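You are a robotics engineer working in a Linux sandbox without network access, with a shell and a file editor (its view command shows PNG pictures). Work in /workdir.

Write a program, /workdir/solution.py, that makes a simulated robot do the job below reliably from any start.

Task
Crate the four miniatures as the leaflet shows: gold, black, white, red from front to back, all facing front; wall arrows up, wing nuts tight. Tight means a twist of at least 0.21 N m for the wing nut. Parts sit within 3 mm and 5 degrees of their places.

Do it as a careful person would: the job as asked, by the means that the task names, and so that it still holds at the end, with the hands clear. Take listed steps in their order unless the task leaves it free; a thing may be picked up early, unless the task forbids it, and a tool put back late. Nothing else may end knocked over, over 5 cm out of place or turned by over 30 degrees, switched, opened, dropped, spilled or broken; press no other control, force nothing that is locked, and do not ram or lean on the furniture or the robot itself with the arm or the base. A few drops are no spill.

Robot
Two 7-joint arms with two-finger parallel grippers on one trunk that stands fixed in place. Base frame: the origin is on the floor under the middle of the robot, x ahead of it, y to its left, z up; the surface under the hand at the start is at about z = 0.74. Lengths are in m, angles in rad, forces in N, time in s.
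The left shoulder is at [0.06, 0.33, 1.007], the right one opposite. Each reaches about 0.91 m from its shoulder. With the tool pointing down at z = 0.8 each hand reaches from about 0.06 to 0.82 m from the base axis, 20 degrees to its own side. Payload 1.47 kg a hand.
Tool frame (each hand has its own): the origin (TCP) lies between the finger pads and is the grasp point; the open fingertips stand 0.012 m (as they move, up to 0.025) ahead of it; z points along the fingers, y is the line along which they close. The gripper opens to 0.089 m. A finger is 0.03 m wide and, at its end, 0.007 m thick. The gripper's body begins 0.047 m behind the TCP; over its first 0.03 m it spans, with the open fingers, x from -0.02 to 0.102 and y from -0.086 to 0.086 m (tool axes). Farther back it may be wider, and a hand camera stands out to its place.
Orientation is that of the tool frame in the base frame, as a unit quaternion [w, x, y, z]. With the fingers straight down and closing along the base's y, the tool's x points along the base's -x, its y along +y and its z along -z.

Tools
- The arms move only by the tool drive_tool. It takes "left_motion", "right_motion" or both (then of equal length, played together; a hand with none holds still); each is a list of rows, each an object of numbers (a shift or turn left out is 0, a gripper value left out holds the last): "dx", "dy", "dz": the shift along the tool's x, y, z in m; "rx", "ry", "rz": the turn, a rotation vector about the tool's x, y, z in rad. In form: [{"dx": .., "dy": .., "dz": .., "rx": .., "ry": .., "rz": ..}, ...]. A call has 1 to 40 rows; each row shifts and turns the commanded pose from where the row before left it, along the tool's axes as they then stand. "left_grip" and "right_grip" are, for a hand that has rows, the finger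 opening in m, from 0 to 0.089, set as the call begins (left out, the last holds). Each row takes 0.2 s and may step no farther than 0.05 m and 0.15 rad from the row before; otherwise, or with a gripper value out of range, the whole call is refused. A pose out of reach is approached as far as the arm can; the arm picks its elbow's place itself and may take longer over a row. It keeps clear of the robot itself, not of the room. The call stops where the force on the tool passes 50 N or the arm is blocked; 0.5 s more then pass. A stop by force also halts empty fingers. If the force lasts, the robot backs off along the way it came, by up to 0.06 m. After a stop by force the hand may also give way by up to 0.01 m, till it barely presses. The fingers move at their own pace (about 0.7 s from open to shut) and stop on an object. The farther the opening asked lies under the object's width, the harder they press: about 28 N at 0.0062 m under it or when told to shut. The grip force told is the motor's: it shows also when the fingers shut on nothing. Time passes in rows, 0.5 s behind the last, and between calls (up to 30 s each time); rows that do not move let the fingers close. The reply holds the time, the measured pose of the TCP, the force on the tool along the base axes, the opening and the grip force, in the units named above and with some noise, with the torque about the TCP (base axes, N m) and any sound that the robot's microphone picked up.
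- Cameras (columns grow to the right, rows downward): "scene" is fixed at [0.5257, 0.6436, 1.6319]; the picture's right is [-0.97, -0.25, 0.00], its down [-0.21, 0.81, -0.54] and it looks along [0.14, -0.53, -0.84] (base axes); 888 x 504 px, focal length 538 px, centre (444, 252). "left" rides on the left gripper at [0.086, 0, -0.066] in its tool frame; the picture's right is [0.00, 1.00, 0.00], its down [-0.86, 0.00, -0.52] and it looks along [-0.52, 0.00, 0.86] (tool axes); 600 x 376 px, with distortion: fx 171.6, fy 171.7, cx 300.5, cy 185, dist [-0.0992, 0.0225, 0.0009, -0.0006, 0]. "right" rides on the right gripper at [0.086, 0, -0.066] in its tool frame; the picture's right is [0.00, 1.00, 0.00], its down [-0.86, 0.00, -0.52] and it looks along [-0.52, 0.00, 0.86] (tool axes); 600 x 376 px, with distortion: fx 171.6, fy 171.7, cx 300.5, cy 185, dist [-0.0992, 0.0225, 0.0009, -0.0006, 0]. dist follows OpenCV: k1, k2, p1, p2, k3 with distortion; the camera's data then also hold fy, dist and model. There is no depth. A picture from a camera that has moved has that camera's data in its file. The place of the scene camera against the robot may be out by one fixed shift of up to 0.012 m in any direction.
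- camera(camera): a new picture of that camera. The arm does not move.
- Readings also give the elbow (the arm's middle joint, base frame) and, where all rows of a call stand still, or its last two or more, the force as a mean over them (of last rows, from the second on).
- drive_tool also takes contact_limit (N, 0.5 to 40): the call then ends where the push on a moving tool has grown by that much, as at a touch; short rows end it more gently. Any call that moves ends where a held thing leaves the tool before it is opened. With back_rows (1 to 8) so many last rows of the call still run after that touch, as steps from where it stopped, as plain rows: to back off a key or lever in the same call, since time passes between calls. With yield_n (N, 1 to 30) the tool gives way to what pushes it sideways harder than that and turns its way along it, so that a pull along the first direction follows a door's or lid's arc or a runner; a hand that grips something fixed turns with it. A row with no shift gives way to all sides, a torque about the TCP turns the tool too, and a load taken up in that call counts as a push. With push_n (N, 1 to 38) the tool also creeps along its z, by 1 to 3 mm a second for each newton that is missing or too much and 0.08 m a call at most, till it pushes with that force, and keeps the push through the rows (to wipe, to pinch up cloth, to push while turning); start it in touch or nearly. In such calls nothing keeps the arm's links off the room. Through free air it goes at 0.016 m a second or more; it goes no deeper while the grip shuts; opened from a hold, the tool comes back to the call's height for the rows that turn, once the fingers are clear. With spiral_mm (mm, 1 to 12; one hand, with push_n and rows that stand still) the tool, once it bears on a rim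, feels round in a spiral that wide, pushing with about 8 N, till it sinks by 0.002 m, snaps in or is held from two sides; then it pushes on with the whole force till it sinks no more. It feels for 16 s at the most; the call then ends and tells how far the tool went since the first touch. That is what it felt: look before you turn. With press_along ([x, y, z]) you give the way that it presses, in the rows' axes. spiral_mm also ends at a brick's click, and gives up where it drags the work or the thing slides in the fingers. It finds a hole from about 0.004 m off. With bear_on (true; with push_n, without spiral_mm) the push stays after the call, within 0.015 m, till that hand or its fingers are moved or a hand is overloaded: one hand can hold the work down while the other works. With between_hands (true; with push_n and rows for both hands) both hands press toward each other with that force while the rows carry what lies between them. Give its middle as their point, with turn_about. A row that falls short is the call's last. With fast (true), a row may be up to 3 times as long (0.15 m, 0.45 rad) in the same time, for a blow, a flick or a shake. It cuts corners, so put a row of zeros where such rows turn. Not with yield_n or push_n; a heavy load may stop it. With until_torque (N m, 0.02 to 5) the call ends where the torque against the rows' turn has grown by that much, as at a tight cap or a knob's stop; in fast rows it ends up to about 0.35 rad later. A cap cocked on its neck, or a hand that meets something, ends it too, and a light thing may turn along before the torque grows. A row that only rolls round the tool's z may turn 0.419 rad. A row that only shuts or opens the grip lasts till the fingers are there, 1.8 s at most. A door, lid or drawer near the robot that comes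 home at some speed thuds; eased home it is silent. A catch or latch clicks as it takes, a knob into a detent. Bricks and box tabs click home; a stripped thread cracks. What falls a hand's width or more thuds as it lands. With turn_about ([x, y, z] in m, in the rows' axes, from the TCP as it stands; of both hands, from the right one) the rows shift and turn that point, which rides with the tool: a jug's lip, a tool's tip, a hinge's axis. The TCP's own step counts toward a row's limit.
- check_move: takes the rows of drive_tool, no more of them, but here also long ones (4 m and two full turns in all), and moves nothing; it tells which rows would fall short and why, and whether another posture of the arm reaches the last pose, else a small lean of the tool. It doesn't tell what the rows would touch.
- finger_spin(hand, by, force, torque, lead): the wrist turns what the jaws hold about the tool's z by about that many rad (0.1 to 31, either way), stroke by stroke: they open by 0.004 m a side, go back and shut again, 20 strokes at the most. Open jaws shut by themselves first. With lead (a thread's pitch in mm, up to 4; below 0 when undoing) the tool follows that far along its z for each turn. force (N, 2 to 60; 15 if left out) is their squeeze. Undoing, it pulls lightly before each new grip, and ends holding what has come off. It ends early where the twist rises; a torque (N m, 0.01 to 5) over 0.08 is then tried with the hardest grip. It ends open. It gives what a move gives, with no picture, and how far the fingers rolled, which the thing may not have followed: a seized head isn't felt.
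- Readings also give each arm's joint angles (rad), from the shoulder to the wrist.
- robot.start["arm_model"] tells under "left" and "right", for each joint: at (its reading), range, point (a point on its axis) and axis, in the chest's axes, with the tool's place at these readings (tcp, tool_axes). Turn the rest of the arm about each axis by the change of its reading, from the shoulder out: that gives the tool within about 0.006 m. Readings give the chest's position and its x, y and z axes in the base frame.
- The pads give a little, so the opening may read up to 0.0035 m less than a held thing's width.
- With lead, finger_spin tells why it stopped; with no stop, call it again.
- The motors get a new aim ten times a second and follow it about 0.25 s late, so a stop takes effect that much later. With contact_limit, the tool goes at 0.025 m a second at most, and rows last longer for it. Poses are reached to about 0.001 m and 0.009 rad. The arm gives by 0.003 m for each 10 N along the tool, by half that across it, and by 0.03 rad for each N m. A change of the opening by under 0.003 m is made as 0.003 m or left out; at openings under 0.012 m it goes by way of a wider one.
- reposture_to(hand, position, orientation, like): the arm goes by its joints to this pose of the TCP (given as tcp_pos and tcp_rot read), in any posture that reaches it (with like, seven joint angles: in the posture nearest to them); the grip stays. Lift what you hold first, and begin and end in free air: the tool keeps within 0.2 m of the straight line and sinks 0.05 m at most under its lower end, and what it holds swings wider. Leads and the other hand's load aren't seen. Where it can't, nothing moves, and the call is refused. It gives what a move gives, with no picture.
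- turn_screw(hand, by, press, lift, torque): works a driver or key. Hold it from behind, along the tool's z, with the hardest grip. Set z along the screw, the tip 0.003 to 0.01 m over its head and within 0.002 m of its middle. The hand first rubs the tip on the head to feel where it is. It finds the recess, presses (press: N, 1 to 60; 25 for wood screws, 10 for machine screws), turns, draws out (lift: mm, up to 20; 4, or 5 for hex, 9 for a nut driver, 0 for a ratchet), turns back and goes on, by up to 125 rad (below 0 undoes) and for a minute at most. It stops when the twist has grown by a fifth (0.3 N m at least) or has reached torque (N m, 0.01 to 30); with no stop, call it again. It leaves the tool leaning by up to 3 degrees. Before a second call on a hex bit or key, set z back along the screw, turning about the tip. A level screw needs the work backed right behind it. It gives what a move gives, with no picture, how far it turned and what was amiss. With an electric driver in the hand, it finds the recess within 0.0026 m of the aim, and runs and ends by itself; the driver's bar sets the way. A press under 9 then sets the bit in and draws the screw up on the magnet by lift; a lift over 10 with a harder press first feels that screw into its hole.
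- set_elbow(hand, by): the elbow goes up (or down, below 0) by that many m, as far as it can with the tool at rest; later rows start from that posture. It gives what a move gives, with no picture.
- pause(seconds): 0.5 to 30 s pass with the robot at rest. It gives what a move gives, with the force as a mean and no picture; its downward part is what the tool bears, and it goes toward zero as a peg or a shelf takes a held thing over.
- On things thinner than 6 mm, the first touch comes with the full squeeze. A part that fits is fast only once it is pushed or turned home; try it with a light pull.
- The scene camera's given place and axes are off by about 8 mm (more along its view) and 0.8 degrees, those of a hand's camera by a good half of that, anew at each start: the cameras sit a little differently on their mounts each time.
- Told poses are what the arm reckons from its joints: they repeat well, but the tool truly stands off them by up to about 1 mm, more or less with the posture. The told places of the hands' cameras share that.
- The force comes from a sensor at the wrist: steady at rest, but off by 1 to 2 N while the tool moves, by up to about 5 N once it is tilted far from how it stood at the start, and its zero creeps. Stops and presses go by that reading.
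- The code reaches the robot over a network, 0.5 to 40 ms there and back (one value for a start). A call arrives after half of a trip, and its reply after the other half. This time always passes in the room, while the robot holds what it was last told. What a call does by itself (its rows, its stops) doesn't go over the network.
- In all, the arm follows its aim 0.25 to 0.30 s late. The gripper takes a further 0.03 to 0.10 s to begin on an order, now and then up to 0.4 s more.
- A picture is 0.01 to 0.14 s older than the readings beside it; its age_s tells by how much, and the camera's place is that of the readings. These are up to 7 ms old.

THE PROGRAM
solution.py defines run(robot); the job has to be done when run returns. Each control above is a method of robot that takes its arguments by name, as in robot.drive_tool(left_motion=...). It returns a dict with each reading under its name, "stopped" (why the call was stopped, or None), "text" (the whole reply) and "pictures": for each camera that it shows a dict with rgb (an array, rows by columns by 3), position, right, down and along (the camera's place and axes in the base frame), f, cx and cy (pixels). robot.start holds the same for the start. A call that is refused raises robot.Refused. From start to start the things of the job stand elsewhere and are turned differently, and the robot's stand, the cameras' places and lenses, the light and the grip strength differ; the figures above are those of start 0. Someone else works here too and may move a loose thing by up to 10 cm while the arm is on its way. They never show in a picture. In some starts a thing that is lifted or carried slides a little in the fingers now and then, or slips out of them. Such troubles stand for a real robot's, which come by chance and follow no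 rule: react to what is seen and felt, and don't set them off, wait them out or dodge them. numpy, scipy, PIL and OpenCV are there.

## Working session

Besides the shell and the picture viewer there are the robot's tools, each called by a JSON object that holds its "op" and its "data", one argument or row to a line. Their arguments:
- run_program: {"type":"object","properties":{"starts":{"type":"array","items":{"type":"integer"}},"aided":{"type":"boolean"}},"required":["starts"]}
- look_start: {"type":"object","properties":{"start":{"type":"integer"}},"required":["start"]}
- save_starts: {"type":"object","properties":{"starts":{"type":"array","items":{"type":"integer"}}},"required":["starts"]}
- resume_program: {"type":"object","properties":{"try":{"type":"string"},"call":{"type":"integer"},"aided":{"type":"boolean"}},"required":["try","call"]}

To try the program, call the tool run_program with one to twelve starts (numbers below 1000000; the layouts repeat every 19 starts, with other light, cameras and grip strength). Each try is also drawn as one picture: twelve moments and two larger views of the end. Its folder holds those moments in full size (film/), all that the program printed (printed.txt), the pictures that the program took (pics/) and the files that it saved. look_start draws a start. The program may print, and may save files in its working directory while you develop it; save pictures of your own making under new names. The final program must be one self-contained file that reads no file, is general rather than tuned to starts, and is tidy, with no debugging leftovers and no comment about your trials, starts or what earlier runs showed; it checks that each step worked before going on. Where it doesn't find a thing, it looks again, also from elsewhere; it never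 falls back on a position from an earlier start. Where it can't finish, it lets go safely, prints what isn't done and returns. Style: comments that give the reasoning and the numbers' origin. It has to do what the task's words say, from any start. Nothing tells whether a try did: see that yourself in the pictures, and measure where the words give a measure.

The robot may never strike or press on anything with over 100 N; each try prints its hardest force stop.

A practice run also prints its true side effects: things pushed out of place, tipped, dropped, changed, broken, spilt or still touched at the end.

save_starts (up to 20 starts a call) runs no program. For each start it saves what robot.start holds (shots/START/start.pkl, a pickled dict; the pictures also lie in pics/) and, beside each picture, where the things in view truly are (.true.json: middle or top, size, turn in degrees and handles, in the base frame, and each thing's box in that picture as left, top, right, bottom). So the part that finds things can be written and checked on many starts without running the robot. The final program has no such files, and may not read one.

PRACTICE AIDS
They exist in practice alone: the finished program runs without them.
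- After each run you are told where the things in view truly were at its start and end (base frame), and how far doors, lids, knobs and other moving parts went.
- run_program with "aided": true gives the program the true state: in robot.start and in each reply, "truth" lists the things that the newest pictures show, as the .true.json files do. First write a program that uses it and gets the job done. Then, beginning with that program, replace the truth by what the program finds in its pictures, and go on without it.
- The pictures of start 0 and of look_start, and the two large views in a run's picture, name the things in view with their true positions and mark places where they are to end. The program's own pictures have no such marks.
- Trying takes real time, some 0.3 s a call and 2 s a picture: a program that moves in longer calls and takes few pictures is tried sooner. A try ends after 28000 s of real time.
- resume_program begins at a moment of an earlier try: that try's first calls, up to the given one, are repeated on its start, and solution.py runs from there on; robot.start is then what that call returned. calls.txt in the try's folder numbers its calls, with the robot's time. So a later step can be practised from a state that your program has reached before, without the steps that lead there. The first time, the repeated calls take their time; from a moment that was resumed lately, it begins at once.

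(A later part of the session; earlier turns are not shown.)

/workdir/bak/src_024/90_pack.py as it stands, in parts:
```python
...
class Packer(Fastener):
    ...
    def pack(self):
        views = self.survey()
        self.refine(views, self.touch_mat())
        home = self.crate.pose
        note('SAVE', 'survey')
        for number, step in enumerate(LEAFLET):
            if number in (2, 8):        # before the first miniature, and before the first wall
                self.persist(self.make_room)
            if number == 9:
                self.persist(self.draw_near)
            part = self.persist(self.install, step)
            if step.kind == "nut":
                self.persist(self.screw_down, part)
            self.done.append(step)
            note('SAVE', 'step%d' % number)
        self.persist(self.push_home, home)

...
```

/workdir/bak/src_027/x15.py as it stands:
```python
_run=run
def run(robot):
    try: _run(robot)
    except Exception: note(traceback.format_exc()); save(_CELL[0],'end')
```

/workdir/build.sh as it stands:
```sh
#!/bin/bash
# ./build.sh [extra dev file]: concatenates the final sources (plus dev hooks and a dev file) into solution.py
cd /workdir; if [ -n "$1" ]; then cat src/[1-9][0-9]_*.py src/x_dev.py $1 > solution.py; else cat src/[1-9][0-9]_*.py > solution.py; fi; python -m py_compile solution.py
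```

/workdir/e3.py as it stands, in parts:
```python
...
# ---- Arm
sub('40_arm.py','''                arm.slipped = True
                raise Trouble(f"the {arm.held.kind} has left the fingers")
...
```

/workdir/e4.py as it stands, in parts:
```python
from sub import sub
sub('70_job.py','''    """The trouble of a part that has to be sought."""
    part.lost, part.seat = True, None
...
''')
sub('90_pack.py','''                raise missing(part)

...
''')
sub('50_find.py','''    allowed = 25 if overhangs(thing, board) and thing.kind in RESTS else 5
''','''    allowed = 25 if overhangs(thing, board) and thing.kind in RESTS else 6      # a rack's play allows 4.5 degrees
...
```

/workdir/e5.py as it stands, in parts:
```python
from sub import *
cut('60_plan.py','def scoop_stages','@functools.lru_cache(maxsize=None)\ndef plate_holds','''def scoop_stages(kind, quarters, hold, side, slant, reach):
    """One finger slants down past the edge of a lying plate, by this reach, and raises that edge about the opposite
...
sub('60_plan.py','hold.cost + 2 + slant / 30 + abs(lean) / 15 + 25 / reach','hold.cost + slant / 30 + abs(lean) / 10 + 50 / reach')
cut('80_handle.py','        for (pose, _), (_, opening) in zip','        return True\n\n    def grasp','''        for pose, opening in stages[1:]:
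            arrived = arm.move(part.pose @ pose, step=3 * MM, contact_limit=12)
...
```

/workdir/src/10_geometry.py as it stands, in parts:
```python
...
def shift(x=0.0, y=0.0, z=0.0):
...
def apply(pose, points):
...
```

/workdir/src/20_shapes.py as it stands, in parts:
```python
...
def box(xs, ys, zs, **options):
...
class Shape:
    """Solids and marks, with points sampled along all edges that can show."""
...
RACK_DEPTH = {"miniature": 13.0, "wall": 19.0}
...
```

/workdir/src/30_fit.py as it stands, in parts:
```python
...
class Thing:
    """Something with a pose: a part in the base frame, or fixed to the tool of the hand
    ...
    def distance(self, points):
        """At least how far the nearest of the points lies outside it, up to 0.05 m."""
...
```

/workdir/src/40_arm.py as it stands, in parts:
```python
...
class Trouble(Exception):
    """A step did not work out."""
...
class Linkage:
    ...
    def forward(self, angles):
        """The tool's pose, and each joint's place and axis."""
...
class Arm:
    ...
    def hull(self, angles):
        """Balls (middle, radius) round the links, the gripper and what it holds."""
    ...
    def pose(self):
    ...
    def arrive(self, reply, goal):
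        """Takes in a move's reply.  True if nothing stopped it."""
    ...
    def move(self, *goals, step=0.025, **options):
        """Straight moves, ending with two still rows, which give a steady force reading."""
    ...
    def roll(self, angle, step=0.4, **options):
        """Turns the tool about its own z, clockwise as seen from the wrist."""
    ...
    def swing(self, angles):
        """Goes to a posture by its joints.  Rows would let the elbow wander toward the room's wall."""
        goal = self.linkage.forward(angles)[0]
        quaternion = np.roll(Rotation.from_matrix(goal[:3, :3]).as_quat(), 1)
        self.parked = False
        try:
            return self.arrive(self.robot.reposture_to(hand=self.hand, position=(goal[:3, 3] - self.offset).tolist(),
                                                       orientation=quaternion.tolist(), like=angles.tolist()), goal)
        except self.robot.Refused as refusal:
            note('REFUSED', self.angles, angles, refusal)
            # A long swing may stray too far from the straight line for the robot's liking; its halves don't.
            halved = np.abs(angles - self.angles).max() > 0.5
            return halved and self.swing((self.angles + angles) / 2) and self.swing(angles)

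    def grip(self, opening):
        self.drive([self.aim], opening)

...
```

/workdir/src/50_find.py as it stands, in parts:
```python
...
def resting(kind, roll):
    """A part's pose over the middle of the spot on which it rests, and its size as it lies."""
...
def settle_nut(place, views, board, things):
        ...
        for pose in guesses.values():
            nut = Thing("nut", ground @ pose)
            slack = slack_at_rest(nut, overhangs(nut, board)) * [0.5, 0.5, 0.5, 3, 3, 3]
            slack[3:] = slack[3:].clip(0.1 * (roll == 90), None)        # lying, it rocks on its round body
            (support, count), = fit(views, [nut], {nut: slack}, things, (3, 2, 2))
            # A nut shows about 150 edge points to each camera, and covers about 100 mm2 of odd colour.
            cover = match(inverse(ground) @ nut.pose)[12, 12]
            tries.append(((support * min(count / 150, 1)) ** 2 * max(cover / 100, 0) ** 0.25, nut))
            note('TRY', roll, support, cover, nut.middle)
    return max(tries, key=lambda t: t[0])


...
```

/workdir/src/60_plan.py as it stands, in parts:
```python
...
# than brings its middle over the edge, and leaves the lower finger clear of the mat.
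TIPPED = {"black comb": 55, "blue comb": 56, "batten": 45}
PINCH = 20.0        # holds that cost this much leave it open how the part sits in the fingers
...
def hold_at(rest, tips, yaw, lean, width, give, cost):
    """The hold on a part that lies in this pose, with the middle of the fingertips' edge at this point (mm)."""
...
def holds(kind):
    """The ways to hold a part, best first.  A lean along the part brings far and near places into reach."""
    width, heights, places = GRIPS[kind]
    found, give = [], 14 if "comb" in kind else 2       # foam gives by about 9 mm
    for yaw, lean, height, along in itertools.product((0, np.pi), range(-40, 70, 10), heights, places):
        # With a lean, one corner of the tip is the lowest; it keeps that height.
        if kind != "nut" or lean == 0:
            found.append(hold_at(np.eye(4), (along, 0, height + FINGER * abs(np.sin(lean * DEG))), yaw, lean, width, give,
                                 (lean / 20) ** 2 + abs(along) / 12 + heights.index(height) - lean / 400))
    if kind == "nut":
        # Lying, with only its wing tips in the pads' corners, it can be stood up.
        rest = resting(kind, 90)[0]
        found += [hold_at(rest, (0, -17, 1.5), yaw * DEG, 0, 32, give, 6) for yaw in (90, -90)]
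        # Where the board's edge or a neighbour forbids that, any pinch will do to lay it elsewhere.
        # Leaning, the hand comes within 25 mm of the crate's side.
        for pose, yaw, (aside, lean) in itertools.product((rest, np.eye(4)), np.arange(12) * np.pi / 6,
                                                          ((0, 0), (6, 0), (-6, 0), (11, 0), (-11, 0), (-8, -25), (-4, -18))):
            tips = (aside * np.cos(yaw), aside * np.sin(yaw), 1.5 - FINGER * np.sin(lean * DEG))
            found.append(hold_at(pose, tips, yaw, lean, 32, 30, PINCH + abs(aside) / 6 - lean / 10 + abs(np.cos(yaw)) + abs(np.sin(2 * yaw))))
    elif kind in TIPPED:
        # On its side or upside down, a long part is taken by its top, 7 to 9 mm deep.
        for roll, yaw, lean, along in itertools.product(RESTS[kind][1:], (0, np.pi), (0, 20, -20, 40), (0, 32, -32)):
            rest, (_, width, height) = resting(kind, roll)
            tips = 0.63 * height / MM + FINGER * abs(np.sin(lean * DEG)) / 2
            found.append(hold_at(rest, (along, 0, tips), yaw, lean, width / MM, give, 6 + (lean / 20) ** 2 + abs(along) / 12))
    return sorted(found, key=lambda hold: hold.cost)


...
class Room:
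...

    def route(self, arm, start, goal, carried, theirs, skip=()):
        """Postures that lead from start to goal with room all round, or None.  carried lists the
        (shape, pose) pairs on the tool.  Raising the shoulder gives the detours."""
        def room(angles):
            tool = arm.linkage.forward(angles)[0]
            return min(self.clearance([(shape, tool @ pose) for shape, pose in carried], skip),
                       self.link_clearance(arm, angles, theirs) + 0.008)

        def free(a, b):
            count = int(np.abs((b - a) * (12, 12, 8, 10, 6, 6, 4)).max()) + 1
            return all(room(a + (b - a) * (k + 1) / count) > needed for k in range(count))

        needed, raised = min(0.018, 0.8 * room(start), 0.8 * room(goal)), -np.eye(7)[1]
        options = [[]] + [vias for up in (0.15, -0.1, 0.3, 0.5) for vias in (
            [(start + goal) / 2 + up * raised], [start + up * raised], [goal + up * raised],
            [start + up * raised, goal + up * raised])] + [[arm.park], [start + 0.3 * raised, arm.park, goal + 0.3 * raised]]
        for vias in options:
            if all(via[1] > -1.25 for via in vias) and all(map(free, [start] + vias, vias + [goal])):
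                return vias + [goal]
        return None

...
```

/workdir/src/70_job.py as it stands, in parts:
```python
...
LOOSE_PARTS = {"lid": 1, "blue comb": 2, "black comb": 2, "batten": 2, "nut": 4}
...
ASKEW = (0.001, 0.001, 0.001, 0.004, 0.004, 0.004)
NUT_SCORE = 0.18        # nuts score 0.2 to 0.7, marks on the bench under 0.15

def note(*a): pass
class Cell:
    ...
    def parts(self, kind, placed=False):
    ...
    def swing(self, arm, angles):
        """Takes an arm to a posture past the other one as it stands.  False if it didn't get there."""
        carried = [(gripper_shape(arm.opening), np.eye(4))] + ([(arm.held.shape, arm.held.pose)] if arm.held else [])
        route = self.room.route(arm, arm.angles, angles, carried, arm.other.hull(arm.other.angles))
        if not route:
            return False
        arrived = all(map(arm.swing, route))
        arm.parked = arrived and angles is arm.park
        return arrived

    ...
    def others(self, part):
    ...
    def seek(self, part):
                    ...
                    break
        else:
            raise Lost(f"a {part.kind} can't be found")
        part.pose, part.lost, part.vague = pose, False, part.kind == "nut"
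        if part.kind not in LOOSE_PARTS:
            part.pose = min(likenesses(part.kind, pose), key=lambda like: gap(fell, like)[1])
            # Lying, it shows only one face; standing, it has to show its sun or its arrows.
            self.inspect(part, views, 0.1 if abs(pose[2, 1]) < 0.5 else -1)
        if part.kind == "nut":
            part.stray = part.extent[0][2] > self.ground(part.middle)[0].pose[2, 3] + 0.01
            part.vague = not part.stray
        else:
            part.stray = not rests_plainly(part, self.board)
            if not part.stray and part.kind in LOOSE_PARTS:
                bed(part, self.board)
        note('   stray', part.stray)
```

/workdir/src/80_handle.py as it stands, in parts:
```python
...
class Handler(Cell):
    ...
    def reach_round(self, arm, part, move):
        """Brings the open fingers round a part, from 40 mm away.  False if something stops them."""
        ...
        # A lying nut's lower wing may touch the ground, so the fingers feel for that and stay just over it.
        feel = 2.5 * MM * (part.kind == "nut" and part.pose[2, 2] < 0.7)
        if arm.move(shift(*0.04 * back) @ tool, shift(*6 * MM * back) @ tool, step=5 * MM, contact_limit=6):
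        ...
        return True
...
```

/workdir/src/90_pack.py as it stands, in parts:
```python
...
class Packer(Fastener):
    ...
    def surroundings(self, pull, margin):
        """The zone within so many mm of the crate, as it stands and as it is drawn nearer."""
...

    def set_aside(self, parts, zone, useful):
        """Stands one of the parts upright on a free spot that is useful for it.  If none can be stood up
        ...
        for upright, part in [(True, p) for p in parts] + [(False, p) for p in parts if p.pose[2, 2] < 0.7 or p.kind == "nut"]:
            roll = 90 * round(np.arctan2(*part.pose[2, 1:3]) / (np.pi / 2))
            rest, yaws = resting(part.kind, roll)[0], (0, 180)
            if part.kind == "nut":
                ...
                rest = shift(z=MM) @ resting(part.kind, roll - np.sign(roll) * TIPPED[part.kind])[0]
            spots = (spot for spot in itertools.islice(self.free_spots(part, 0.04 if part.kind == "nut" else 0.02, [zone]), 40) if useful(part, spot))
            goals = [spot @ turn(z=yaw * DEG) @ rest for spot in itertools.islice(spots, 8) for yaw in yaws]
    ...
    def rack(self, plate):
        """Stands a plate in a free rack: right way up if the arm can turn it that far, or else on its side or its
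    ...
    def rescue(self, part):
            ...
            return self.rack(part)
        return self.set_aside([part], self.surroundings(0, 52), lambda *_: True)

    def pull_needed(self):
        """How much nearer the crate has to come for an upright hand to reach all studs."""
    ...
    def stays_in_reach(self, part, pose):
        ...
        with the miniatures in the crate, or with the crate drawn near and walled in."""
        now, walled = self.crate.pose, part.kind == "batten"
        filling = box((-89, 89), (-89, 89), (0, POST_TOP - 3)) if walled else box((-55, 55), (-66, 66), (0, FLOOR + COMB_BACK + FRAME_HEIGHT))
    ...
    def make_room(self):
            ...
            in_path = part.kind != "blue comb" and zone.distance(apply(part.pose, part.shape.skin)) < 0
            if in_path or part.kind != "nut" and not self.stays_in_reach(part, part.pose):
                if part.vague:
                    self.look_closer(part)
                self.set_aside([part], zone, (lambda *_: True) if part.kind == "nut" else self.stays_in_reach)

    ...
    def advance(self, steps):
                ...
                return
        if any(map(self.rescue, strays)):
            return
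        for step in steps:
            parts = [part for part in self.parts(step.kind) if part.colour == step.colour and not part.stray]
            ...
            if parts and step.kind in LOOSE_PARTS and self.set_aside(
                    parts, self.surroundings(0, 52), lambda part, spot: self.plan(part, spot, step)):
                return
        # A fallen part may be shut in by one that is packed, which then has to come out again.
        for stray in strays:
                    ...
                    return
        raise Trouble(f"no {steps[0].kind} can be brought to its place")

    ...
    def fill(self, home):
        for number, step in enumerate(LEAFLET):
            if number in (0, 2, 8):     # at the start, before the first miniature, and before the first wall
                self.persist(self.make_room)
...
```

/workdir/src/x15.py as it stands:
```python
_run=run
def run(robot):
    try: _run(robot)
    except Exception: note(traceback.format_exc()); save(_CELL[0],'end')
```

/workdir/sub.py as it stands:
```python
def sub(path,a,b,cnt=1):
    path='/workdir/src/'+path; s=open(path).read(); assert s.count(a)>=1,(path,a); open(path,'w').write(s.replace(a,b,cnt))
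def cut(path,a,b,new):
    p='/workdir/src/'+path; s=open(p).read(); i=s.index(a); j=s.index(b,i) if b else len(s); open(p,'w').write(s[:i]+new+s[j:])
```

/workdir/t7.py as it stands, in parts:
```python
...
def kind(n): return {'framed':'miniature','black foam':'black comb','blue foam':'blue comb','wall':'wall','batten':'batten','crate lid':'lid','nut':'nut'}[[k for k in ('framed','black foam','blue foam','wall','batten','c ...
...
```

```bash
cd /workdir && python - <<'E'
from sub import *
sub('50_find.py',"            note('TRY', roll, support, cover, nut.middle)\n","")
sub('70_job.py','NUT_SCORE = 0.18        # nuts score 0.2 to 0.7, marks on the bench under 0.15','NUT_SCORE = 0.2         # nuts score 0.25 to 0.7, marks on the bench under 0.2')
# upside-down nut
sub('60_plan.py','"batten": 45}','"batten": 45, "nut": 35}')
sub('60_plan.py','''        # Where the board's edge or a neighbour''','''        # On its wing tips, it is taken by the body, to be tipped over.
        found += [hold_at(resting(kind, 180)[0], (0, 0, 11.5), yaw, lean, 13.6, give, 6 + abs(lean) / 20)
                  for yaw in (0, np.pi) for lean in (0, 25, -25)]
        # Where the board's edge or a neighbour''')
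sub('90_pack.py','''            if part.kind == "nut":
                # Quite''','''            if part.kind == "nut" and abs(roll) < 180:
                # Quite''')
sub('90_pack.py','''            roll = 90 * round(np.arctan2(*part.pose[2, 1:3]) / (np.pi / 2))
            rest, yaws''','''            roll = 90 * round(np.arctan2(*part.pose[2, 1:3]) / (np.pi / 2))
            rest, yaws''')
sub('80_handle.py','(part.kind == "nut" and part.pose[2, 2] < 0.7)','(part.kind == "nut" and abs(part.pose[2, 2]) < 0.7)')
# long swings in pieces
cut('40_arm.py','''        """Goes to a posture by its joints.''','    def grip(self','''        """Goes to a posture by its joints, as rows would let the elbow wander toward the room's wall.
        It goes in pieces: on a long swing the robot picks a path of its own."""
        start, self.parked = self.angles, False
        count = int(np.abs((angles - start) * (1, 1, 1, 1, 1.4, 1.4, 0.6)).max() / 1.2) + 1
        for piece in np.linspace(start, angles, count + 1)[1:]:
            goal = self.linkage.forward(piece)[0]
            quaternion = np.roll(Rotation.from_matrix(goal[:3, :3]).as_quat(), 1)
            try:
                reply = self.robot.reposture_to(hand=self.hand, position=(goal[:3, 3] - self.offset).tolist(),
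                                                orientation=quaternion.tolist(), like=piece.tolist())
            except self.robot.Refused as refusal:
                note('REFUSED', self.angles, piece, refusal)
                return False
            if not self.arrive(reply, goal):
                return False
            if np.abs(self.angles - piece).max() > 0.15: note('ODD POSTURE', self.angles, piece)
        return True

''')
sub('60_plan.py','def route(self, arm, start, goal, carried, theirs, skip=()):','def route(self, arm, start, goal, carried, theirs, skip=(), share=1.0):')
sub('60_plan.py','''(shape, pose) pairs on the tool.  Raising the shoulder gives the detours."""''','''(shape, pose) pairs on the tool; share is how much of the usual room will do.
        Raising the shoulder gives the detours."""''')
sub('60_plan.py','needed, raised = min(0.018,','needed, raised = share * min(0.018,')
sub('70_job.py','''        route = self.room.route(arm, arm.angles, angles, carried, arm.other.hull(arm.other.angles))
''','''        theirs = arm.other.hull(arm.other.angles)
        # A route that was planned from a few mm away may have become a little narrower.
        route = next(filter(None, (self.room.route(arm, arm.angles, angles, carried, theirs, share=s) for s in (1, 0.7))), None)
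''')
# clearing neighbours
sub('90_pack.py','def set_aside(self, parts, zone, useful):','def set_aside(self, parts, zones, useful=lambda part, spot: True):')
sub('90_pack.py','0.02, [zone]), 40)','0.02, zones), 40)')
sub('90_pack.py','self.set_aside([part], self.surroundings(0, 52), lambda *_: True)','self.set_aside([part], [self.surroundings(0, 52)])')
sub('90_pack.py','self.set_aside([part], zone, (lambda *_: True) if part.kind == "nut" else self.stays_in_reach)','self.set_aside([part], [zone], self.stays_in_reach)')
sub('90_pack.py','''        now, walled = self.crate.pose''','''        if part.kind == "nut":
            return True
        now, walled = self.crate.pose''')
sub('90_pack.py','if in_path or part.kind != "nut" and not self.stays_in_reach','if in_path or not self.stays_in_reach')
sub('90_pack.py','''    def pull_needed(self):''','''    def clear_round(self, part):
        """Takes away a neighbour of a part that no hand can get at: a loose one, or a packed one of the same kind.
        Each is moved only once for its sake.  False if there is none to move."""
        skin = apply(part.pose, part.shape.skin)
        zones = [self.surroundings(0, 52), Thing("zone", shift(*part.middle), Shape([box(*[(-130, 130)] * 3, drawn=False)]))]
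        for other in sorted(self.others(part), key=lambda other: other.distance(skin)):
            loose = other.kind in LOOSE_PARTS and other.seat is None
            if (loose or other.seat is not None and other.kind == part.kind != "nut") and part not in other.made_way:
                if other.distance(skin) < (0.1 if loose else 0.04):
                    other.made_way.append(part)
                    if self.rack(other) if other.kind in RACK_DEPTH else self.set_aside([other], zones):
                        return True
        return False

    def pull_needed(self):''')
sub('90_pack.py','''        if any(map(self.rescue, strays)):
            return
''','''        if any(map(self.rescue, strays)) or any(map(self.clear_round, strays)):
            return
''')
sub('90_pack.py','parts, self.surroundings(0, 52), lambda part','parts, [self.surroundings(0, 52)], lambda part')
cut('90_pack.py','        # A fallen part may be shut in','        raise Trouble(f"no {steps[0]','''        if not any(map(self.clear_round, self.parts(steps[0].kind))):
    ''')
E
grep -n "class Thing" -A22 src/20_shapes.py src/30_fit.py | cut -d- -f3- | head -30; sed -n '/^FRAME\|^def frame_shape\|^def miniature_shape/,+10p' src/20_shapes.py | head -40; sed -n 108,122p src/20_shapes.py
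```

```text
src/30_fit.py:5:class Thing:
    """Something with a pose: a part in the base frame, or fixed to the tool of the hand
    that holds it.  A camera's mount is a thing without a shape."""

    def __init__(self, kind, pose, shape=None):
        self.kind, self.pose, self.hand = kind, pose, None
        self.shape = shape or SHAPES.get(kind)
        self.colour = self.boxed = self.box = None
        self.move = None        # the last move that was begun with it
        self.refuge = None      # while it is held: a pose where it can be put down, and the way there
        self.seat = None        # once it is packed, its pose in the crate's frame
        self.step = None        # the leaflet's step for which it was last packed
        self.vague = kind == "nut"      # it needs a closer look before it is grasped
        self.lost = False       # it has to be sought
        self.stray = False      # it leans or lies on other things, or stands the wrong way up
        self.turns, self.tight = 0.0, False     # how far a nut has been screwed on

    @property
    def middle(self):
        return apply(self.pose, self.shape.bounds.mean(0))

    @property
    def extent(self):
def frame_shape():
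    """The picture faces -y and lies sunk in a moulding that is rounded off; the back has a brown panel."""
    marks = [e for y, x, z, side in ((6.6, 53, 31, 1), (-2, 52, 31, -1))
             for rim in [[(-x, y, 45 - z), (x, y, 45 - z), (x, y, 45 + z), (-x, y, 45 + z)]]
             for k in range(4) for e in line(rim[k - 1], rim[k], (0, side, 0))]
    return Shape([box((-66, 66), (-5.6, 6.6), (0, FRAME_HEIGHT)), box((-62, 62), (-6.5, -5.6), (4, 86), drawn=False)], marks)


def lid_shape():
    holes = [e for sx, sy in CORNERS for e in ring(STUD * sx, STUD * sy, LID_THICK, 4)]
    return Shape([box((-89, 89), (-89, 89), (0, LID_THICK)), box((-44, 44), (-10, 10), (LID_THICK, 28))], holes)
        return hidden


SIDES = (-1, 1)
CORNERS = list(itertools.product(SIDES, SIDES))

# Heights over the crate's feet, and places from its middle (mm); x runs front to back.
FLOOR, POST_TOP, STUD_TOP = 22.0, 134.0, 163.5
CHANNEL, GROOVE, STUD = 40.0, 76.5, 80.5
SLOTS = (-48.0, -16.0, 16.0, 48.0)
COMB_BACK, FRAME_HEIGHT, LID_THICK, BATTEN_THICK = 10.0, 90.0, 5.0, 12.0
NUT_BODY = 8.0


def crate_shape():
```

```bash
cd /workdir && python - <<'E'
from sub import *
sub('30_fit.py','''        self.turns, self.tight''','''        self.made_way = []      # the parts for whose sake it has been moved
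        self.turns, self.tight''')
E
./build.sh src/x15.py; sed -n '/def advance/,/def recover/p' src/90_pack.py | tail -9; L=$(cut -d' ' -f2 layouts.txt); (timeout 560 python t15.py $(echo $L | cut -d' ' -f1-10) > d1.txt 2>&1 & timeout 560 python t15.py $(echo $L | cut -d' ' -f11-) > d2.txt 2>&1; wait); cat d1.txt d2.txt | sed 's/  */ /g; s/array//g' | cut -c1-120 | grep -v "ASIDE nut" | awk '/^layout/{printf "\n%s ",$2; next}{printf "| %s ",$0}' | cut -c1-420
```

```text
                if move:
                    return self.install(part, move, step)
            if parts and step.kind in LOOSE_PARTS and self.set_aside(
                    parts, [self.surroundings(0, 52)], lambda part, spot: self.plan(part, spot, step)):
                return
        if not any(map(self.clear_round, self.parts(steps[0].kind))):
            raise Trouble(f"no {steps[0].kind} can be brought to its place")

    def recover(self):

0 | ASIDE batten True 0 right cost 0.0 from [498.98 35.03 753.42] to [ 537.2 -225.14 747.56] | ASIDE batten True 90 right cost 6.0 from [405.35 24.87 755.36] to [432.97 24.87 754.8 ] | cpu 35 
1 | NO ASIDE batten [([449.31, 85.54, 752.47])] | ASIDE batten True 0 left cost 0.0 from [449.31 85.54 752.47] to [447.41 -44.53 746.38] | cpu 32 
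2 | cpu 37 
3 |  NO WATCH black comb |  NO WATCH black comb | cpu 34 
4 | ASIDE batten True 0 right cost 0.0 from [448.97 85.35 754.54] to [ 447.16 -174.77 748.56] | cpu 40 
5 | ASIDE batten True 0 left cost 4.7 from [343.84 192.54 754.79] to [386.97 -95.92 748.79] | ASIDE black comb True 0 right cost 2.2 from [356.12 1.3 761.79] to [ 426.96 -145.93 748.79] | cpu 39 
6 | cpu 33 
7 | ASIDE batten True 0 left cost 0.0 from [446.92 34.62 754.6 ] to [437. 24.38 748.6 ] | ASIDE batten True 0 right cost 0.0 from [498.91 34.66 754.6 ] to [ 517.01 -205.61 748.6 ] | cpu 29 
8 | NO ASIDE batten [([275.36, 224.37, 754.25])] |  NO WATCH black comb | NO ASIDE batten [([275.36, 224.37, 754.25])] | cpu 55 
9 | ASIDE batten True 0 right cost 0.0 from [540.39 101.82 755.04] to [ 627.92 -234.15 749.04] | NO ASIDE batten [([475.4 , 75.56, 755.04])] | ASIDE batten True 0 right cost 0.0 from [475.4 75.56 755.04] to [ 487.75 -104.33 749.04] | cpu 33 
10 | cpu 32 
11 | ASIDE blue comb True 0 right cost 0.9 from [637.48 -50.03 758.21] to [ 486.51 -153.89 746.32] | NO ASIDE batten [([448.04, 85.94, 752.48])] | ASIDE batten True 0 right cost 0.0 from [448.04 85.94 752.48] to [466.49 -63.9 746.39] | cpu 36 
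12 | cpu 35 
13 | cpu 37 
14 | ASIDE batten True 0 left cost 0.0 from [448.19 34.91 752.49] to [446.36 25.12 746.49] | cpu 32 
15 | ASIDE batten True 0 right cost 0.0 from [469.98 96.98 754.49] to [ 386.13 -175.17 748.49] | NO ASIDE black comb [([ 329.7 , -143.37, 752.25])] | NO ASIDE batten [([ 386.13, -175.17, 754.49])] | NO ASIDE lid [([ 636.04, -243.81, 763.4 ])] | NO ASIDE blue comb [([655.06, -59.05, 760.31])] | ASIDE blue comb True 0 right cost 0.0 from [ 606.12 -108.07 760.49] to [ 566.11 -105.1 748.49] | NO ASIDE black comb [([ 329.
16 | NO ASIDE blue comb [([681.63, -44.58, 760.59])] | ASIDE batten True 0 left cost 0.0 from [446.56 84.65 755.13] to [436.65 74.44 749.13] | NO ASIDE batten [([498.47, 84.75, 755.13])] | ASIDE blue comb True 0 right cost 0.2 from [681.63 -44.58 760.59] to [496.64 -55.56 749.13] | NO ASIDE batten [([498.47, 84.75, 755.13])] | ASIDE batten True 0 right cost 0.0 from [498.47 84.75 755.13] to [516.63 -75.56 749.13] | c
17 | cpu 29 
18 | ASIDE batten True 0 right cost 0.0 from [498.43 85.08 754.55] to [ 436.99 -235.44 748.55] | cpu 24 
```

```bash
cd /workdir && cat > dry.sh <<'E'
#!/bin/bash
# dry planning over all layouts (or the given ones)
L=$(cut -d' ' -f2 layouts.txt); [ -n "$1" ] && L=$(for k in "$@"; do awk -v k=$k '$1==k{print $2}' layouts.txt; done); N=$(echo $L | wc -w); H=$(( (N+1)/2 ))
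(timeout 560 python t15.py $(echo $L | cut -d' ' -f1-$H) > d1.txt 2>&1 & [ $N -gt 1 ] && timeout 560 python t15.py $(echo $L | cut -d' ' -f$((H+1))-) > d2.txt 2>&1 || : > d2.txt; wait)
cat d1.txt d2.txt | sed 's/  */ /g; s/array//g; s/\.[0-9]*//g; s/ True//; s/cost [0-9]* //; s/ 7[456][0-9] *\]/]/g; s/, 7[456][0-9] *\]/]/g' | cut -c1-120 | grep -v "ASIDE nut" | awk '/^layout/{printf "\n%s ",$2; next}{printf "| %s ",$0}' | cut -c1-${W:-330}
E
chmod +x dry.sh; sed -i 's/if number in (0, 2, 8):/if number in (2, 8):/' src/90_pack.py; ./dry.sh 1 5 8 9 11 15 16 0; python t22.py runs/023_start72/survey.pkl >/dev/null
```

```text
1 | ASIDE batten 0 left from [449 85] to [447 -44] | cpu 28 
5 | ASIDE black comb 0 left from [356 1] to [346 -75] | ASIDE batten 0 left from [343 192] to [367 -15] | cpu 42 
8 |  NO WATCH black comb | NO ASIDE batten [([275, 224,])] | cpu 46 
9 | ASIDE batten 0 left from [540 101] to [ 527 -104] | ASIDE batten 0 right from [475 75] to [ 487 -104] | cpu 31 
11 | ASIDE blue comb 0 right from [637 -50] to [446 -43] | ASIDE batten 0 right from [448 85] to [466 -93] | cpu 28 
15 | ASIDE black comb -90 right from [ 329 -143] to [446 -82] | ASIDE batten 0 left from [469 96] to [446 -45] | cpu 32 
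16 | ASIDE blue comb 0 right from [681 -44] to [496 -45] | NO ASIDE batten [([446, 84,])] | NO ASIDE batten [([498, 84,])] | ASIDE batten 0 left from [446 84] to [436 -15] | ASIDE batten 0 right from [498 84] to [596 -65] | cpu 47 
0 | ASIDE batten 0 right from [498 35] to [ 477 -155] | ASIDE batten 90 right from [405 24] to [432 -65] | cpu 36 
```

```bash
cd /workdir && python - <<'E'
from sub import *
sub('90_pack.py','# at the start, before the first miniature, and before the first wall','   # before the first miniature, and before the first wall')
E
./build.sh src/x15.py; ./dry.sh 2 3 4 6 7 10 12 13 14 17 18 | grep -E "FAIL|NO"; cp -r src bak/src_028; python -c "
used={0,3,8,9,12,15,29,30,39,40,60,62,69,72}|set(range(20,28))|set(range(32,38))|set(range(42,46))|{47,48,49}|set(range(51,58))|set(range(64,68))
print([(s,s%19) for s in range(76,96)])"
```

```text
3 |  NO WATCH black comb |  NO WATCH black comb | cpu 25 
[(76, 0), (77, 1), (78, 2), (79, 3), (80, 4), (81, 5), (82, 6), (83, 7), (84, 8), (85, 9), (86, 10), (87, 11), (88, 12), (89, 13), (90, 14), (91, 15), (92, 16), (93, 17), (94, 18), (95, 0)]
```

{"op": "run_program", "data": {
  "starts": [76,77,79,81,84,85,87,88,91,92]
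}}

```text
start 76: the program ran to its end; ended at 2307 s after 1195 calls; force stops 0; side effects: none; picture: runs/028_start76/film.png
truly, at the start (base frame, m): gold framed miniature middle [0.617, 0.22, 0.794], turned -90.0 degrees; crate wall middle [0.697, 0.385, 0.805], turned -90.0 degrees; black framed miniature middle [0.457, 0.22, 0.794], turned -90.0 degrees; crate wall middle [0.617, 0.385, 0.805], turned -90.0 degrees; white framed miniature middle [0.697, 0.22, 0.794], turned -90.0 degrees; crate wall middle [0.537, 0.385, 0.805], turned -90.0 degrees; red framed miniature middle [0.537, 0.22, 0.794], turned -90.0 degrees; crate wall middle [0.457, 0.385, 0.805], turned -90.0 degrees; black foam comb middle [0.492, -0.1, 0.762], turned -90.0 degrees; blue foam comb middle [0.657, -0.1, 0.761], turned -90.0 degrees; lid batten middle [0.499, 0.035, 0.755], turned 0.0 degrees; black foam comb middle [0.428, -0.275, 0.762], turned -7.0 degrees; blue foam comb middle [0.657, -0.158, 0.761], turned -90.0 degrees; lid batten middle [0.408, 0.026, 0.754], turned 14.0 degrees; crate lid middle [0.656, -0.368, 0.763], turned 90.0 degrees; wing nut middle [0.599, -0.244, 0.756], turned 169.0 degrees
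truly, at the end (base frame, m): crate wall middle [0.586, 0.114, 0.827], turned 180.0 degrees; crate wall middle [0.585, -0.039, 0.827], turned 180.0 degrees; crate wall middle [0.509, 0.038, 0.827], turned -90.0 degrees; lid batten middle [0.585, 0.119, 0.895], turned 90.0 degrees; lid batten middle [0.584, -0.042, 0.895], turned -90.0 degrees; crate lid middle [0.586, 0.037, 0.897], turned 90.0 degrees; wing nut middle [0.506, 0.118, 0.91], turned 51.0 degrees; wing nut middle [0.667, 0.117, 0.91], turned 142.0 degrees; wing nut middle [0.505, -0.043, 0.91], turned 53.0 degrees; wing nut middle [0.666, -0.044, 0.91], turned 52.0 degrees
The crate is packed and shut.

start 77: the program ran to its end; ended at 1465 s after 706 calls; force stops 0; side effects: none; picture: runs/028_start77/film.png
truly, at the start (base frame, m): gold framed miniature middle [0.567, 0.27, 0.794], turned -90.0 degrees; crate wall middle [0.647, 0.435, 0.805], turned -90.0 degrees; black framed miniature middle [0.407, 0.27, 0.794], turned -90.0 degrees; crate wall middle [0.567, 0.435, 0.805], turned -90.0 degrees; white framed miniature middle [0.647, 0.27, 0.794], turned -90.0 degrees; crate wall middle [0.487, 0.435, 0.805], turned -90.0 degrees; red framed miniature middle [0.487, 0.27, 0.794], turned -90.0 degrees; crate wall middle [0.407, 0.435, 0.805], turned -90.0 degrees; black foam comb middle [0.442, -0.05, 0.762], turned -90.0 degrees; blue foam comb middle [0.607, -0.05, 0.761], turned -90.0 degrees; lid batten middle [0.449, 0.085, 0.755], turned 0.0 degrees; black foam comb middle [0.344, -0.225, 0.753], turned -1.0 degrees; blue foam comb middle [0.607, -0.108, 0.761], turned -90.0 degrees; lid batten middle [0.397, 0.085, 0.755], turned 0.0 degrees; crate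 lid middle [0.656, -0.276, 0.763], turned -94.0 degrees; wing nut middle [0.512, -0.158, 0.756], turned 74.0 degrees
truly, at the end (base frame, m): crate wall middle [0.565, 0.16, 0.827], turned -180.0 degrees; crate wall middle [0.565, 0.007, 0.827], turned -180.0 degrees; crate wall middle [0.49, 0.084, 0.827], turned -90.0 degrees; lid batten middle [0.443, 0.01, 0.755], turned 0.0 degrees; lid batten middle [0.567, 0.165, 0.895], turned 90.0 degrees; crate lid middle [0.567, 0.085, 0.897], turned -90.0 degrees; wing nut middle [0.456, -0.129, 0.755], turned -58.0 degrees; wing nut middle [0.525, -0.104, 0.758], turned 67.0 degrees; wing nut middle [0.508, -0.223, 0.758], turned 21.0 degrees; wing nut middle [0.468, -0.313, 0.758], turned -1.0 degrees; crating job board middle [0.527, 0.085, 0.754], turned -90.0 degrees; crate base middle [0.566, 0.084, 0.831], turned -90.0 degrees
Stopped: no batten can be brought to its place.  Not done: 1 x batten, 4 x nut.

start 79: the program ran to its end; ended at 2304 s after 1148 calls; force stops 0; side effects: crate nut0 is still touched; picture: runs/028_start79/film.png
truly, at the start (base frame, m): gold framed miniature middle [0.467, 0.17, 0.794], turned -90.0 degrees; crate wall middle [0.547, 0.335, 0.805], turned -90.0 degrees; black framed miniature middle [0.307, 0.17, 0.794], turned -90.0 degrees; crate wall middle [0.467, 0.335, 0.805], turned -90.0 degrees; white framed miniature middle [0.547, 0.17, 0.794], turned -90.0 degrees; crate wall middle [0.387, 0.335, 0.805], turned -90.0 degrees; red framed miniature middle [0.387, 0.17, 0.794], turned -90.0 degrees; crate wall middle [0.307, 0.335, 0.805], turned -90.0 degrees; black foam comb middle [0.342, -0.15, 0.762], turned -90.0 degrees; blue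 foam comb middle [0.507, -0.15, 0.761], turned -90.0 degrees; lid batten middle [0.349, -0.015, 0.755], turned 0.0 degrees; black foam comb middle [0.265, -0.362, 0.762], turned -166.0 degrees; blue foam comb middle [0.507, -0.208, 0.761], turned -90.0 degrees; lid batten middle [0.297, -0.015, 0.755], turned 0.0 degrees; crate lid middle [0.487, -0.345, 0.763], turned -90.0 degrees; wing nut middle [0.431, -0.471, 0.747], turned -83.0 degrees
truly, at the end (base frame, m): crate wall middle [0.484, 0.063, 0.827], turned 180.0 degrees; crate wall middle [0.484, -0.091, 0.827], turned 180.0 degrees; crate wall middle [0.409, -0.014, 0.827], turned -90.0 degrees; lid batten middle [0.486, -0.094, 0.895], turned -90.0 degrees; lid batten middle [0.484, 0.067, 0.895], turned -90.0 degrees; crate lid middle [0.486, -0.014, 0.897], turned -90.0 degrees; wing nut middle [0.369, 0.337, 1.077], turned -63.0 degrees; wing nut middle [0.404, -0.095, 0.91], turned 53.0 degrees; wing nut middle [0.404, 0.066, 0.91], turned 142.0 degrees; wing nut middle [0.565, 0.066, 0.91], turned 55.0 degrees
Stopped: a nut can't be found.  Not done: 1 x nut.

start 81: the program ran to its end; ended at 2554 s after 1239 calls; force stops 0; side effects: none; picture: runs/028_start81/film.png
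truly, at the start (base frame, m): gold framed miniature middle [0.467, 0.27, 0.794], turned -90.0 degrees; crate wall middle [0.547, 0.435, 0.805], turned -90.0 degrees; black framed miniature middle [0.307, 0.27, 0.794], turned -90.0 degrees; crate wall middle [0.467, 0.435, 0.805], turned -90.0 degrees; white framed miniature middle [0.547, 0.27, 0.794], turned -90.0 degrees; crate wall middle [0.387, 0.435, 0.805], turned -90.0 degrees; red framed miniature middle [0.387, 0.27, 0.794], turned -90.0 degrees; crate wall middle [0.307, 0.435, 0.805], turned -90.0 degrees; black foam comb middle [0.356, 0.002, 0.762], turned 11.0 degrees; blue foam comb middle [0.507, -0.05, 0.761], turned -90.0 degrees; lid batten middle [0.344, 0.193, 0.755], turned -2.0 degrees; black foam comb middle [0.245, -0.308, 0.759], turned 165.0 degrees; blue foam comb middle [0.583, -0.114, 0.761], turned -113.0 degrees; lid batten middle [0.297, 0.085, 0.755], turned 0.0 degrees; crate lid middle [0.48, -0.302, 0.763], turned 125.0 degrees; wing nut middle [0.327, -0.17, 0.758], turned 0.0 degrees
truly, at the end (base frame, m): crate wall middle [0.489, 0.163, 0.827], turned 179.0 degrees; crate wall middle [0.486, 0.01, 0.827], turned 179.0 degrees; crate wall middle [0.411, 0.087, 0.827], turned -91.0 degrees; lid batten middle [0.487, 0.007, 0.895], turned 89.0 degrees; lid batten middle [0.488, 0.166, 0.895], turned 89.0 degrees; crate lid middle [0.488, 0.087, 0.897], turned 89.0 degrees; wing nut middle [0.405, 0.007, 0.91], turned 50.0 degrees; wing nut middle [0.569, 0.165, 0.91], turned 59.0 degrees; wing nut middle [0.408, 0.168, 0.91], turned 54.0 degrees; wing nut middle [0.566, 0.004, 0.916], turned -30.0 degrees; crate base middle [0.487, 0.086, 0.831], turned -91.0 degrees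; crating job board middle [0.427, 0.085, 0.754], turned -90.0 degrees
Stopped: the fingers don't go round the nut.  Not done: 1 x nut to be tightened.

start 84: the simulator could not run this start; take another

start 85: the program ran to its end; ended at 1865 s after 955 calls; force stops 0; side effects: crate nut0 on the floor; picture: runs/028_start85/film.png
truly, at the start (base frame, m): gold framed miniature middle [0.667, 0.27, 0.794], turned -90.0 degrees; crate wall middle [0.747, 0.435, 0.805], turned -90.0 degrees; black framed miniature middle [0.507, 0.27, 0.794], turned -90.0 degrees; crate wall middle [0.667, 0.435, 0.805], turned -90.0 degrees; white framed miniature middle [0.747, 0.27, 0.794], turned -90.0 degrees; crate wall middle [0.587, 0.435, 0.805], turned -90.0 degrees; red framed miniature middle [0.587, 0.27, 0.794], turned -90.0 degrees; crate wall middle [0.507, 0.435, 0.805], turned -90.0 degrees; black foam comb middle [0.542, -0.05, 0.762], turned -90.0 degrees; blue foam comb middle [0.707, -0.05, 0.761], turned -90.0 degrees; lid batten middle [0.54, 0.101, 0.755], turned 166.0 degrees; black foam comb middle [0.542, -0.108, 0.762], turned -90.0 degrees; blue foam comb middle [0.501, -0.321, 0.761], turned 17.0 degrees; lid batten middle [0.475, 0.075, 0.755], turned -1.0 degrees; crate lid middle [0.782, -0.266, 0.763], turned -149.0 degrees; wing nut middle [0.575, -0.176, 0.756], turned 94.0 degrees
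truly, at the end (base frame, m): crate wall middle [0.577, 0.161, 0.827], turned 180.0 degrees; crate wall middle [0.576, 0.009, 0.827], turned 180.0 degrees; crate wall middle [0.652, 0.084, 0.827], turned -90.0 degrees; lid batten middle [0.576, 0.005, 0.895], turned -90.0 degrees; lid batten middle [0.578, 0.165, 0.895], turned 90.0 degrees; crate lid middle [0.576, 0.085, 0.897], turned -90.0 degrees; wing nut middle [0.042, -0.269, 0.009], turned -17.0 degrees; wing nut middle [0.601, -0.364, 0.747], turned -101.0 degrees; wing nut middle [0.495, 0.005, 0.91], turned 52.0 degrees; wing nut middle [0.564, -0.252, 0.755], turned -59.0 degrees; crate base middle [0.576, 0.085, 0.831], turned -90.0 degrees
Stopped: a nut can't be found.  Not done: 3 x nut.

start 87: the program ran to its end; ended at 2554 s after 1293 calls; force stops 0; side effects: none; picture: runs/028_start87/film.png
truly, at the start (base frame, m): gold framed miniature middle [0.567, 0.27, 0.794], turned -90.0 degrees; crate wall middle [0.647, 0.435, 0.805], turned -90.0 degrees; black framed miniature middle [0.407, 0.27, 0.794], turned -90.0 degrees; crate wall middle [0.567, 0.435, 0.805], turned -90.0 degrees; white framed miniature middle [0.647, 0.27, 0.794], turned -90.0 degrees; crate wall middle [0.487, 0.435, 0.805], turned -90.0 degrees; red framed miniature middle [0.487, 0.27, 0.794], turned -90.0 degrees; crate wall middle [0.407, 0.435, 0.805], turned -90.0 degrees; black foam comb middle [0.442, -0.05, 0.762], turned -90.0 degrees; blue foam comb middle [0.638, -0.051, 0.761], turned 84.0 degrees; lid batten middle [0.449, 0.085, 0.755], turned 0.0 degrees; black foam comb middle [0.595, -0.104, 0.762], turned -92.0 degrees; blue foam comb middle [0.386, -0.216, 0.761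], turned 20.0 degrees; lid batten middle [0.397, 0.085, 0.755], turned 0.0 degrees; crate lid middle [0.63, -0.319, 0.763], turned -78.0 degrees; wing nut middle [0.613, -0.184, 0.756], turned -103.0 degrees
truly, at the end (base frame, m): crate wall middle [0.568, 0.163, 0.827], turned -180.0 degrees; crate wall middle [0.567, 0.01, 0.827], turned -180.0 degrees; crate wall middle [0.492, 0.087, 0.827], turned -90.0 degrees; lid batten middle [0.569, 0.007, 0.895], turned -90.0 degrees; lid batten middle [0.568, 0.167, 0.895], turned 90.0 degrees; crate lid middle [0.569, 0.087, 0.897], turned -90.0 degrees; wing nut middle [0.487, 0.007, 0.91], turned -61.0 degrees; wing nut middle [0.648, 0.006, 0.91], turned 54.0 degrees; wing nut middle [0.488, 0.168, 0.91], turned 140.0 degrees; wing nut middle [0.649, 0.167, 0.91], turned 55.0 degrees; crating job board middle [0.527, 0.085, 0.754], turned -90.0 degrees; crate base middle [0.568, 0.087, 0.831], turned -90.0 degrees
The crate is packed and shut.

start 88: the program ran to its end; ended at 2573 s after 1351 calls; force stops 0; side effects: none; picture: runs/028_start88/film.png
truly, at the start (base frame, m): gold framed miniature middle [0.567, 0.17, 0.794], turned -90.0 degrees; crate wall middle [0.647, 0.335, 0.805], turned -90.0 degrees; black framed miniature middle [0.407, 0.17, 0.794], turned -90.0 degrees; crate wall middle [0.567, 0.335, 0.805], turned -90.0 degrees; white framed miniature middle [0.647, 0.17, 0.794], turned -90.0 degrees; crate wall middle [0.487, 0.335, 0.805], turned -90.0 degrees; red framed miniature middle [0.487, 0.17, 0.794], turned -90.0 degrees; crate wall middle [0.407, 0.335, 0.805], turned -90.0 degrees; black foam comb middle [0.442, -0.15, 0.762], turned -90.0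 degrees; blue foam comb middle [0.607, -0.15, 0.761], turned -90.0 degrees; lid batten middle [0.449, -0.015, 0.755], turned 0.0 degrees; black foam comb middle [0.442, -0.208, 0.762], turned -90.0 degrees; blue foam comb middle [0.607, -0.208, 0.761], turned -90.0 degrees; lid batten middle [0.397, -0.015, 0.755], turned 0.0 degrees; crate lid middle [0.587, -0.345, 0.763], turned -90.0 degrees; wing nut middle [0.456, -0.365, 0.756], turned 10.0 degrees
truly, at the end (base frame, m): crate wall middle [0.586, 0.061, 0.827], turned 180.0 degrees; crate wall middle [0.585, -0.092, 0.827], turned 180.0 degrees; crate wall middle [0.51, -0.015, 0.827], turned -90.0 degrees; lid batten middle [0.586, -0.096, 0.895], turned -90.0 degrees; lid batten middle [0.586, 0.066, 0.895], turned -90.0 degrees; crate lid middle [0.586, -0.015, 0.897], turned -90.0 degrees; wing nut middle [0.667, 0.064, 0.91], turned 63.0 degrees; wing nut middle [0.506, 0.065, 0.91], turned -120.0 degrees; wing nut middle [0.666, -0.097, 0.91], turned 49.0 degrees; wing nut middle [0.505, -0.096, 0.91], turned 54.0 degrees
The crate is packed and shut.

start 91: the program ran to its end; ended at 2628 s after 1285 calls; force stops 0; side effects: none; picture: runs/028_start91/film.png
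truly, at the start (base frame, m): gold framed miniature middle [0.567, 0.27, 0.794], turned -90.0 degrees; crate wall middle [0.647, 0.435, 0.805], turned -90.0 degrees; black framed miniature middle [0.407, 0.27, 0.794], turned -90.0 degrees; crate wall middle [0.567, 0.435, 0.805], turned -90.0 degrees; white framed miniature middle [0.647, 0.27, 0.794], turned -90.0 degrees; crate wall middle [0.487, 0.435, 0.805], turned -90.0 degrees; red framed miniature middle [0.487, 0.27, 0.794], turned -90.0 degrees; crate wall middle [0.407, 0.435, 0.805], turned -90.0 degrees; black foam comb middle [0.442, -0.05, 0.762], turned -90.0 degrees; blue foam comb middle [0.656, -0.059, 0.761], turned -93.0 degrees; lid batten middle [0.471, 0.097, 0.755], turned 179.0 degrees; black foam comb middle [0.331, -0.143, 0.753], turned 8.0 degrees; blue foam comb middle [0.607, -0.108, 0.761], turned -90.0 degrees; lid batten middle [0.397, 0.085, 0.755], turned 0.0 degrees; crate lid middle [0.637, -0.244, 0.763], turned 16.0 degrees; wing nut middle [0.441, -0.199, 0.756], turned -151.0 degrees
truly, at the end (base frame, m): crate wall middle [0.581, 0.163, 0.827], turned -180.0 degrees; crate wall middle [0.581, 0.011, 0.827], turned -180.0 degrees; crate wall middle [0.504, 0.087, 0.827], turned -90.0 degrees; lid batten middle [0.58, 0.007, 0.895], turned 90.0 degrees; lid batten middle [0.58, 0.167, 0.895], turned 90.0 degrees; crate lid middle [0.58, 0.087, 0.897], turned 90.0 degrees; wing nut middle [0.662, 0.167, 0.91], turned 145.0 degrees; wing nut middle [0.501, 0.006, 0.91], turned 53.0 degrees; wing nut middle [0.501, 0.167, 0.91], turned 145.0 degrees; wing nut middle [0.662, 0.006, 0.91], turned -129.0 degrees; crating job board middle [0.527, 0.085, 0.754], turned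 -90.0 degrees; crate base middle [0.581, 0.087, 0.831], turned -90.0 degrees
The crate is packed and shut.

start 92: the program ran to its end; ended at 2725 s after 1372 calls; force stops 0; side effects: none; picture: runs/028_start92/film.png
truly, at the start (base frame, m): gold framed miniature middle [0.617, 0.27, 0.794], turned -90.0 degrees; crate wall middle [0.697, 0.435, 0.805], turned -90.0 degrees; black framed miniature middle [0.457, 0.27, 0.794], turned -90.0 degrees; crate wall middle [0.617, 0.435, 0.805], turned -90.0 degrees; white framed miniature middle [0.697, 0.27, 0.794], turned -90.0 degrees; crate wall middle [0.537, 0.435, 0.805], turned -90.0 degrees; red framed miniature middle [0.537, 0.27, 0.794], turned -90.0 degrees; crate wall middle [0.457, 0.435, 0.805], turned -90.0 degrees; black foam comb middle [0.492, -0.05, 0.762], turned -90.0 degrees; blue foam comb middle [0.682, -0.044, 0.761], turned -97.0 degrees; lid batten middle [0.499, 0.085, 0.755], turned 0.0 degrees; black foam comb middle [0.492, -0.108, 0.762], turned -90.0 degrees; blue foam comb middle [0.657, -0.108, 0.761], turned -90.0 degrees; lid batten middle [0.447, 0.085, 0.755], turned 0.0 degrees; crate lid middle [0.604, -0.26, 0.763], turned 176.0 degrees; wing nut middle [0.477, -0.17, 0.758], turned 0.0 degrees
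truly, at the end (base frame, m): crate wall middle [0.596, 0.161, 0.827], turned 179.0 degrees; crate wall middle [0.594, 0.008, 0.827], turned 179.0 degrees; crate wall middle [0.671, 0.084, 0.827], turned -91.0 degrees; crate wall middle [0.519, 0.086, 0.827], turned -91.0 degrees; lid batten middle [0.595, 0.005, 0.895], turned 89.0 degrees; lid batten middle [0.595, 0.166, 0.895], turned -91.0 degrees; crate lid middle [0.595, 0.085, 0.897], turned -91.0 degrees; wing nut middle [0.677, 0.164, 0.91], turned -38.0 degrees; wing nut middle [0.514, 0.005, 0.91], turned 53.0 degrees; wing nut middle [0.674, 0.003, 0.91], turned 49.0 degrees; wing nut middle [0.516, 0.166, 0.91], turned 51.0 degrees
The crate is packed and shut.
```

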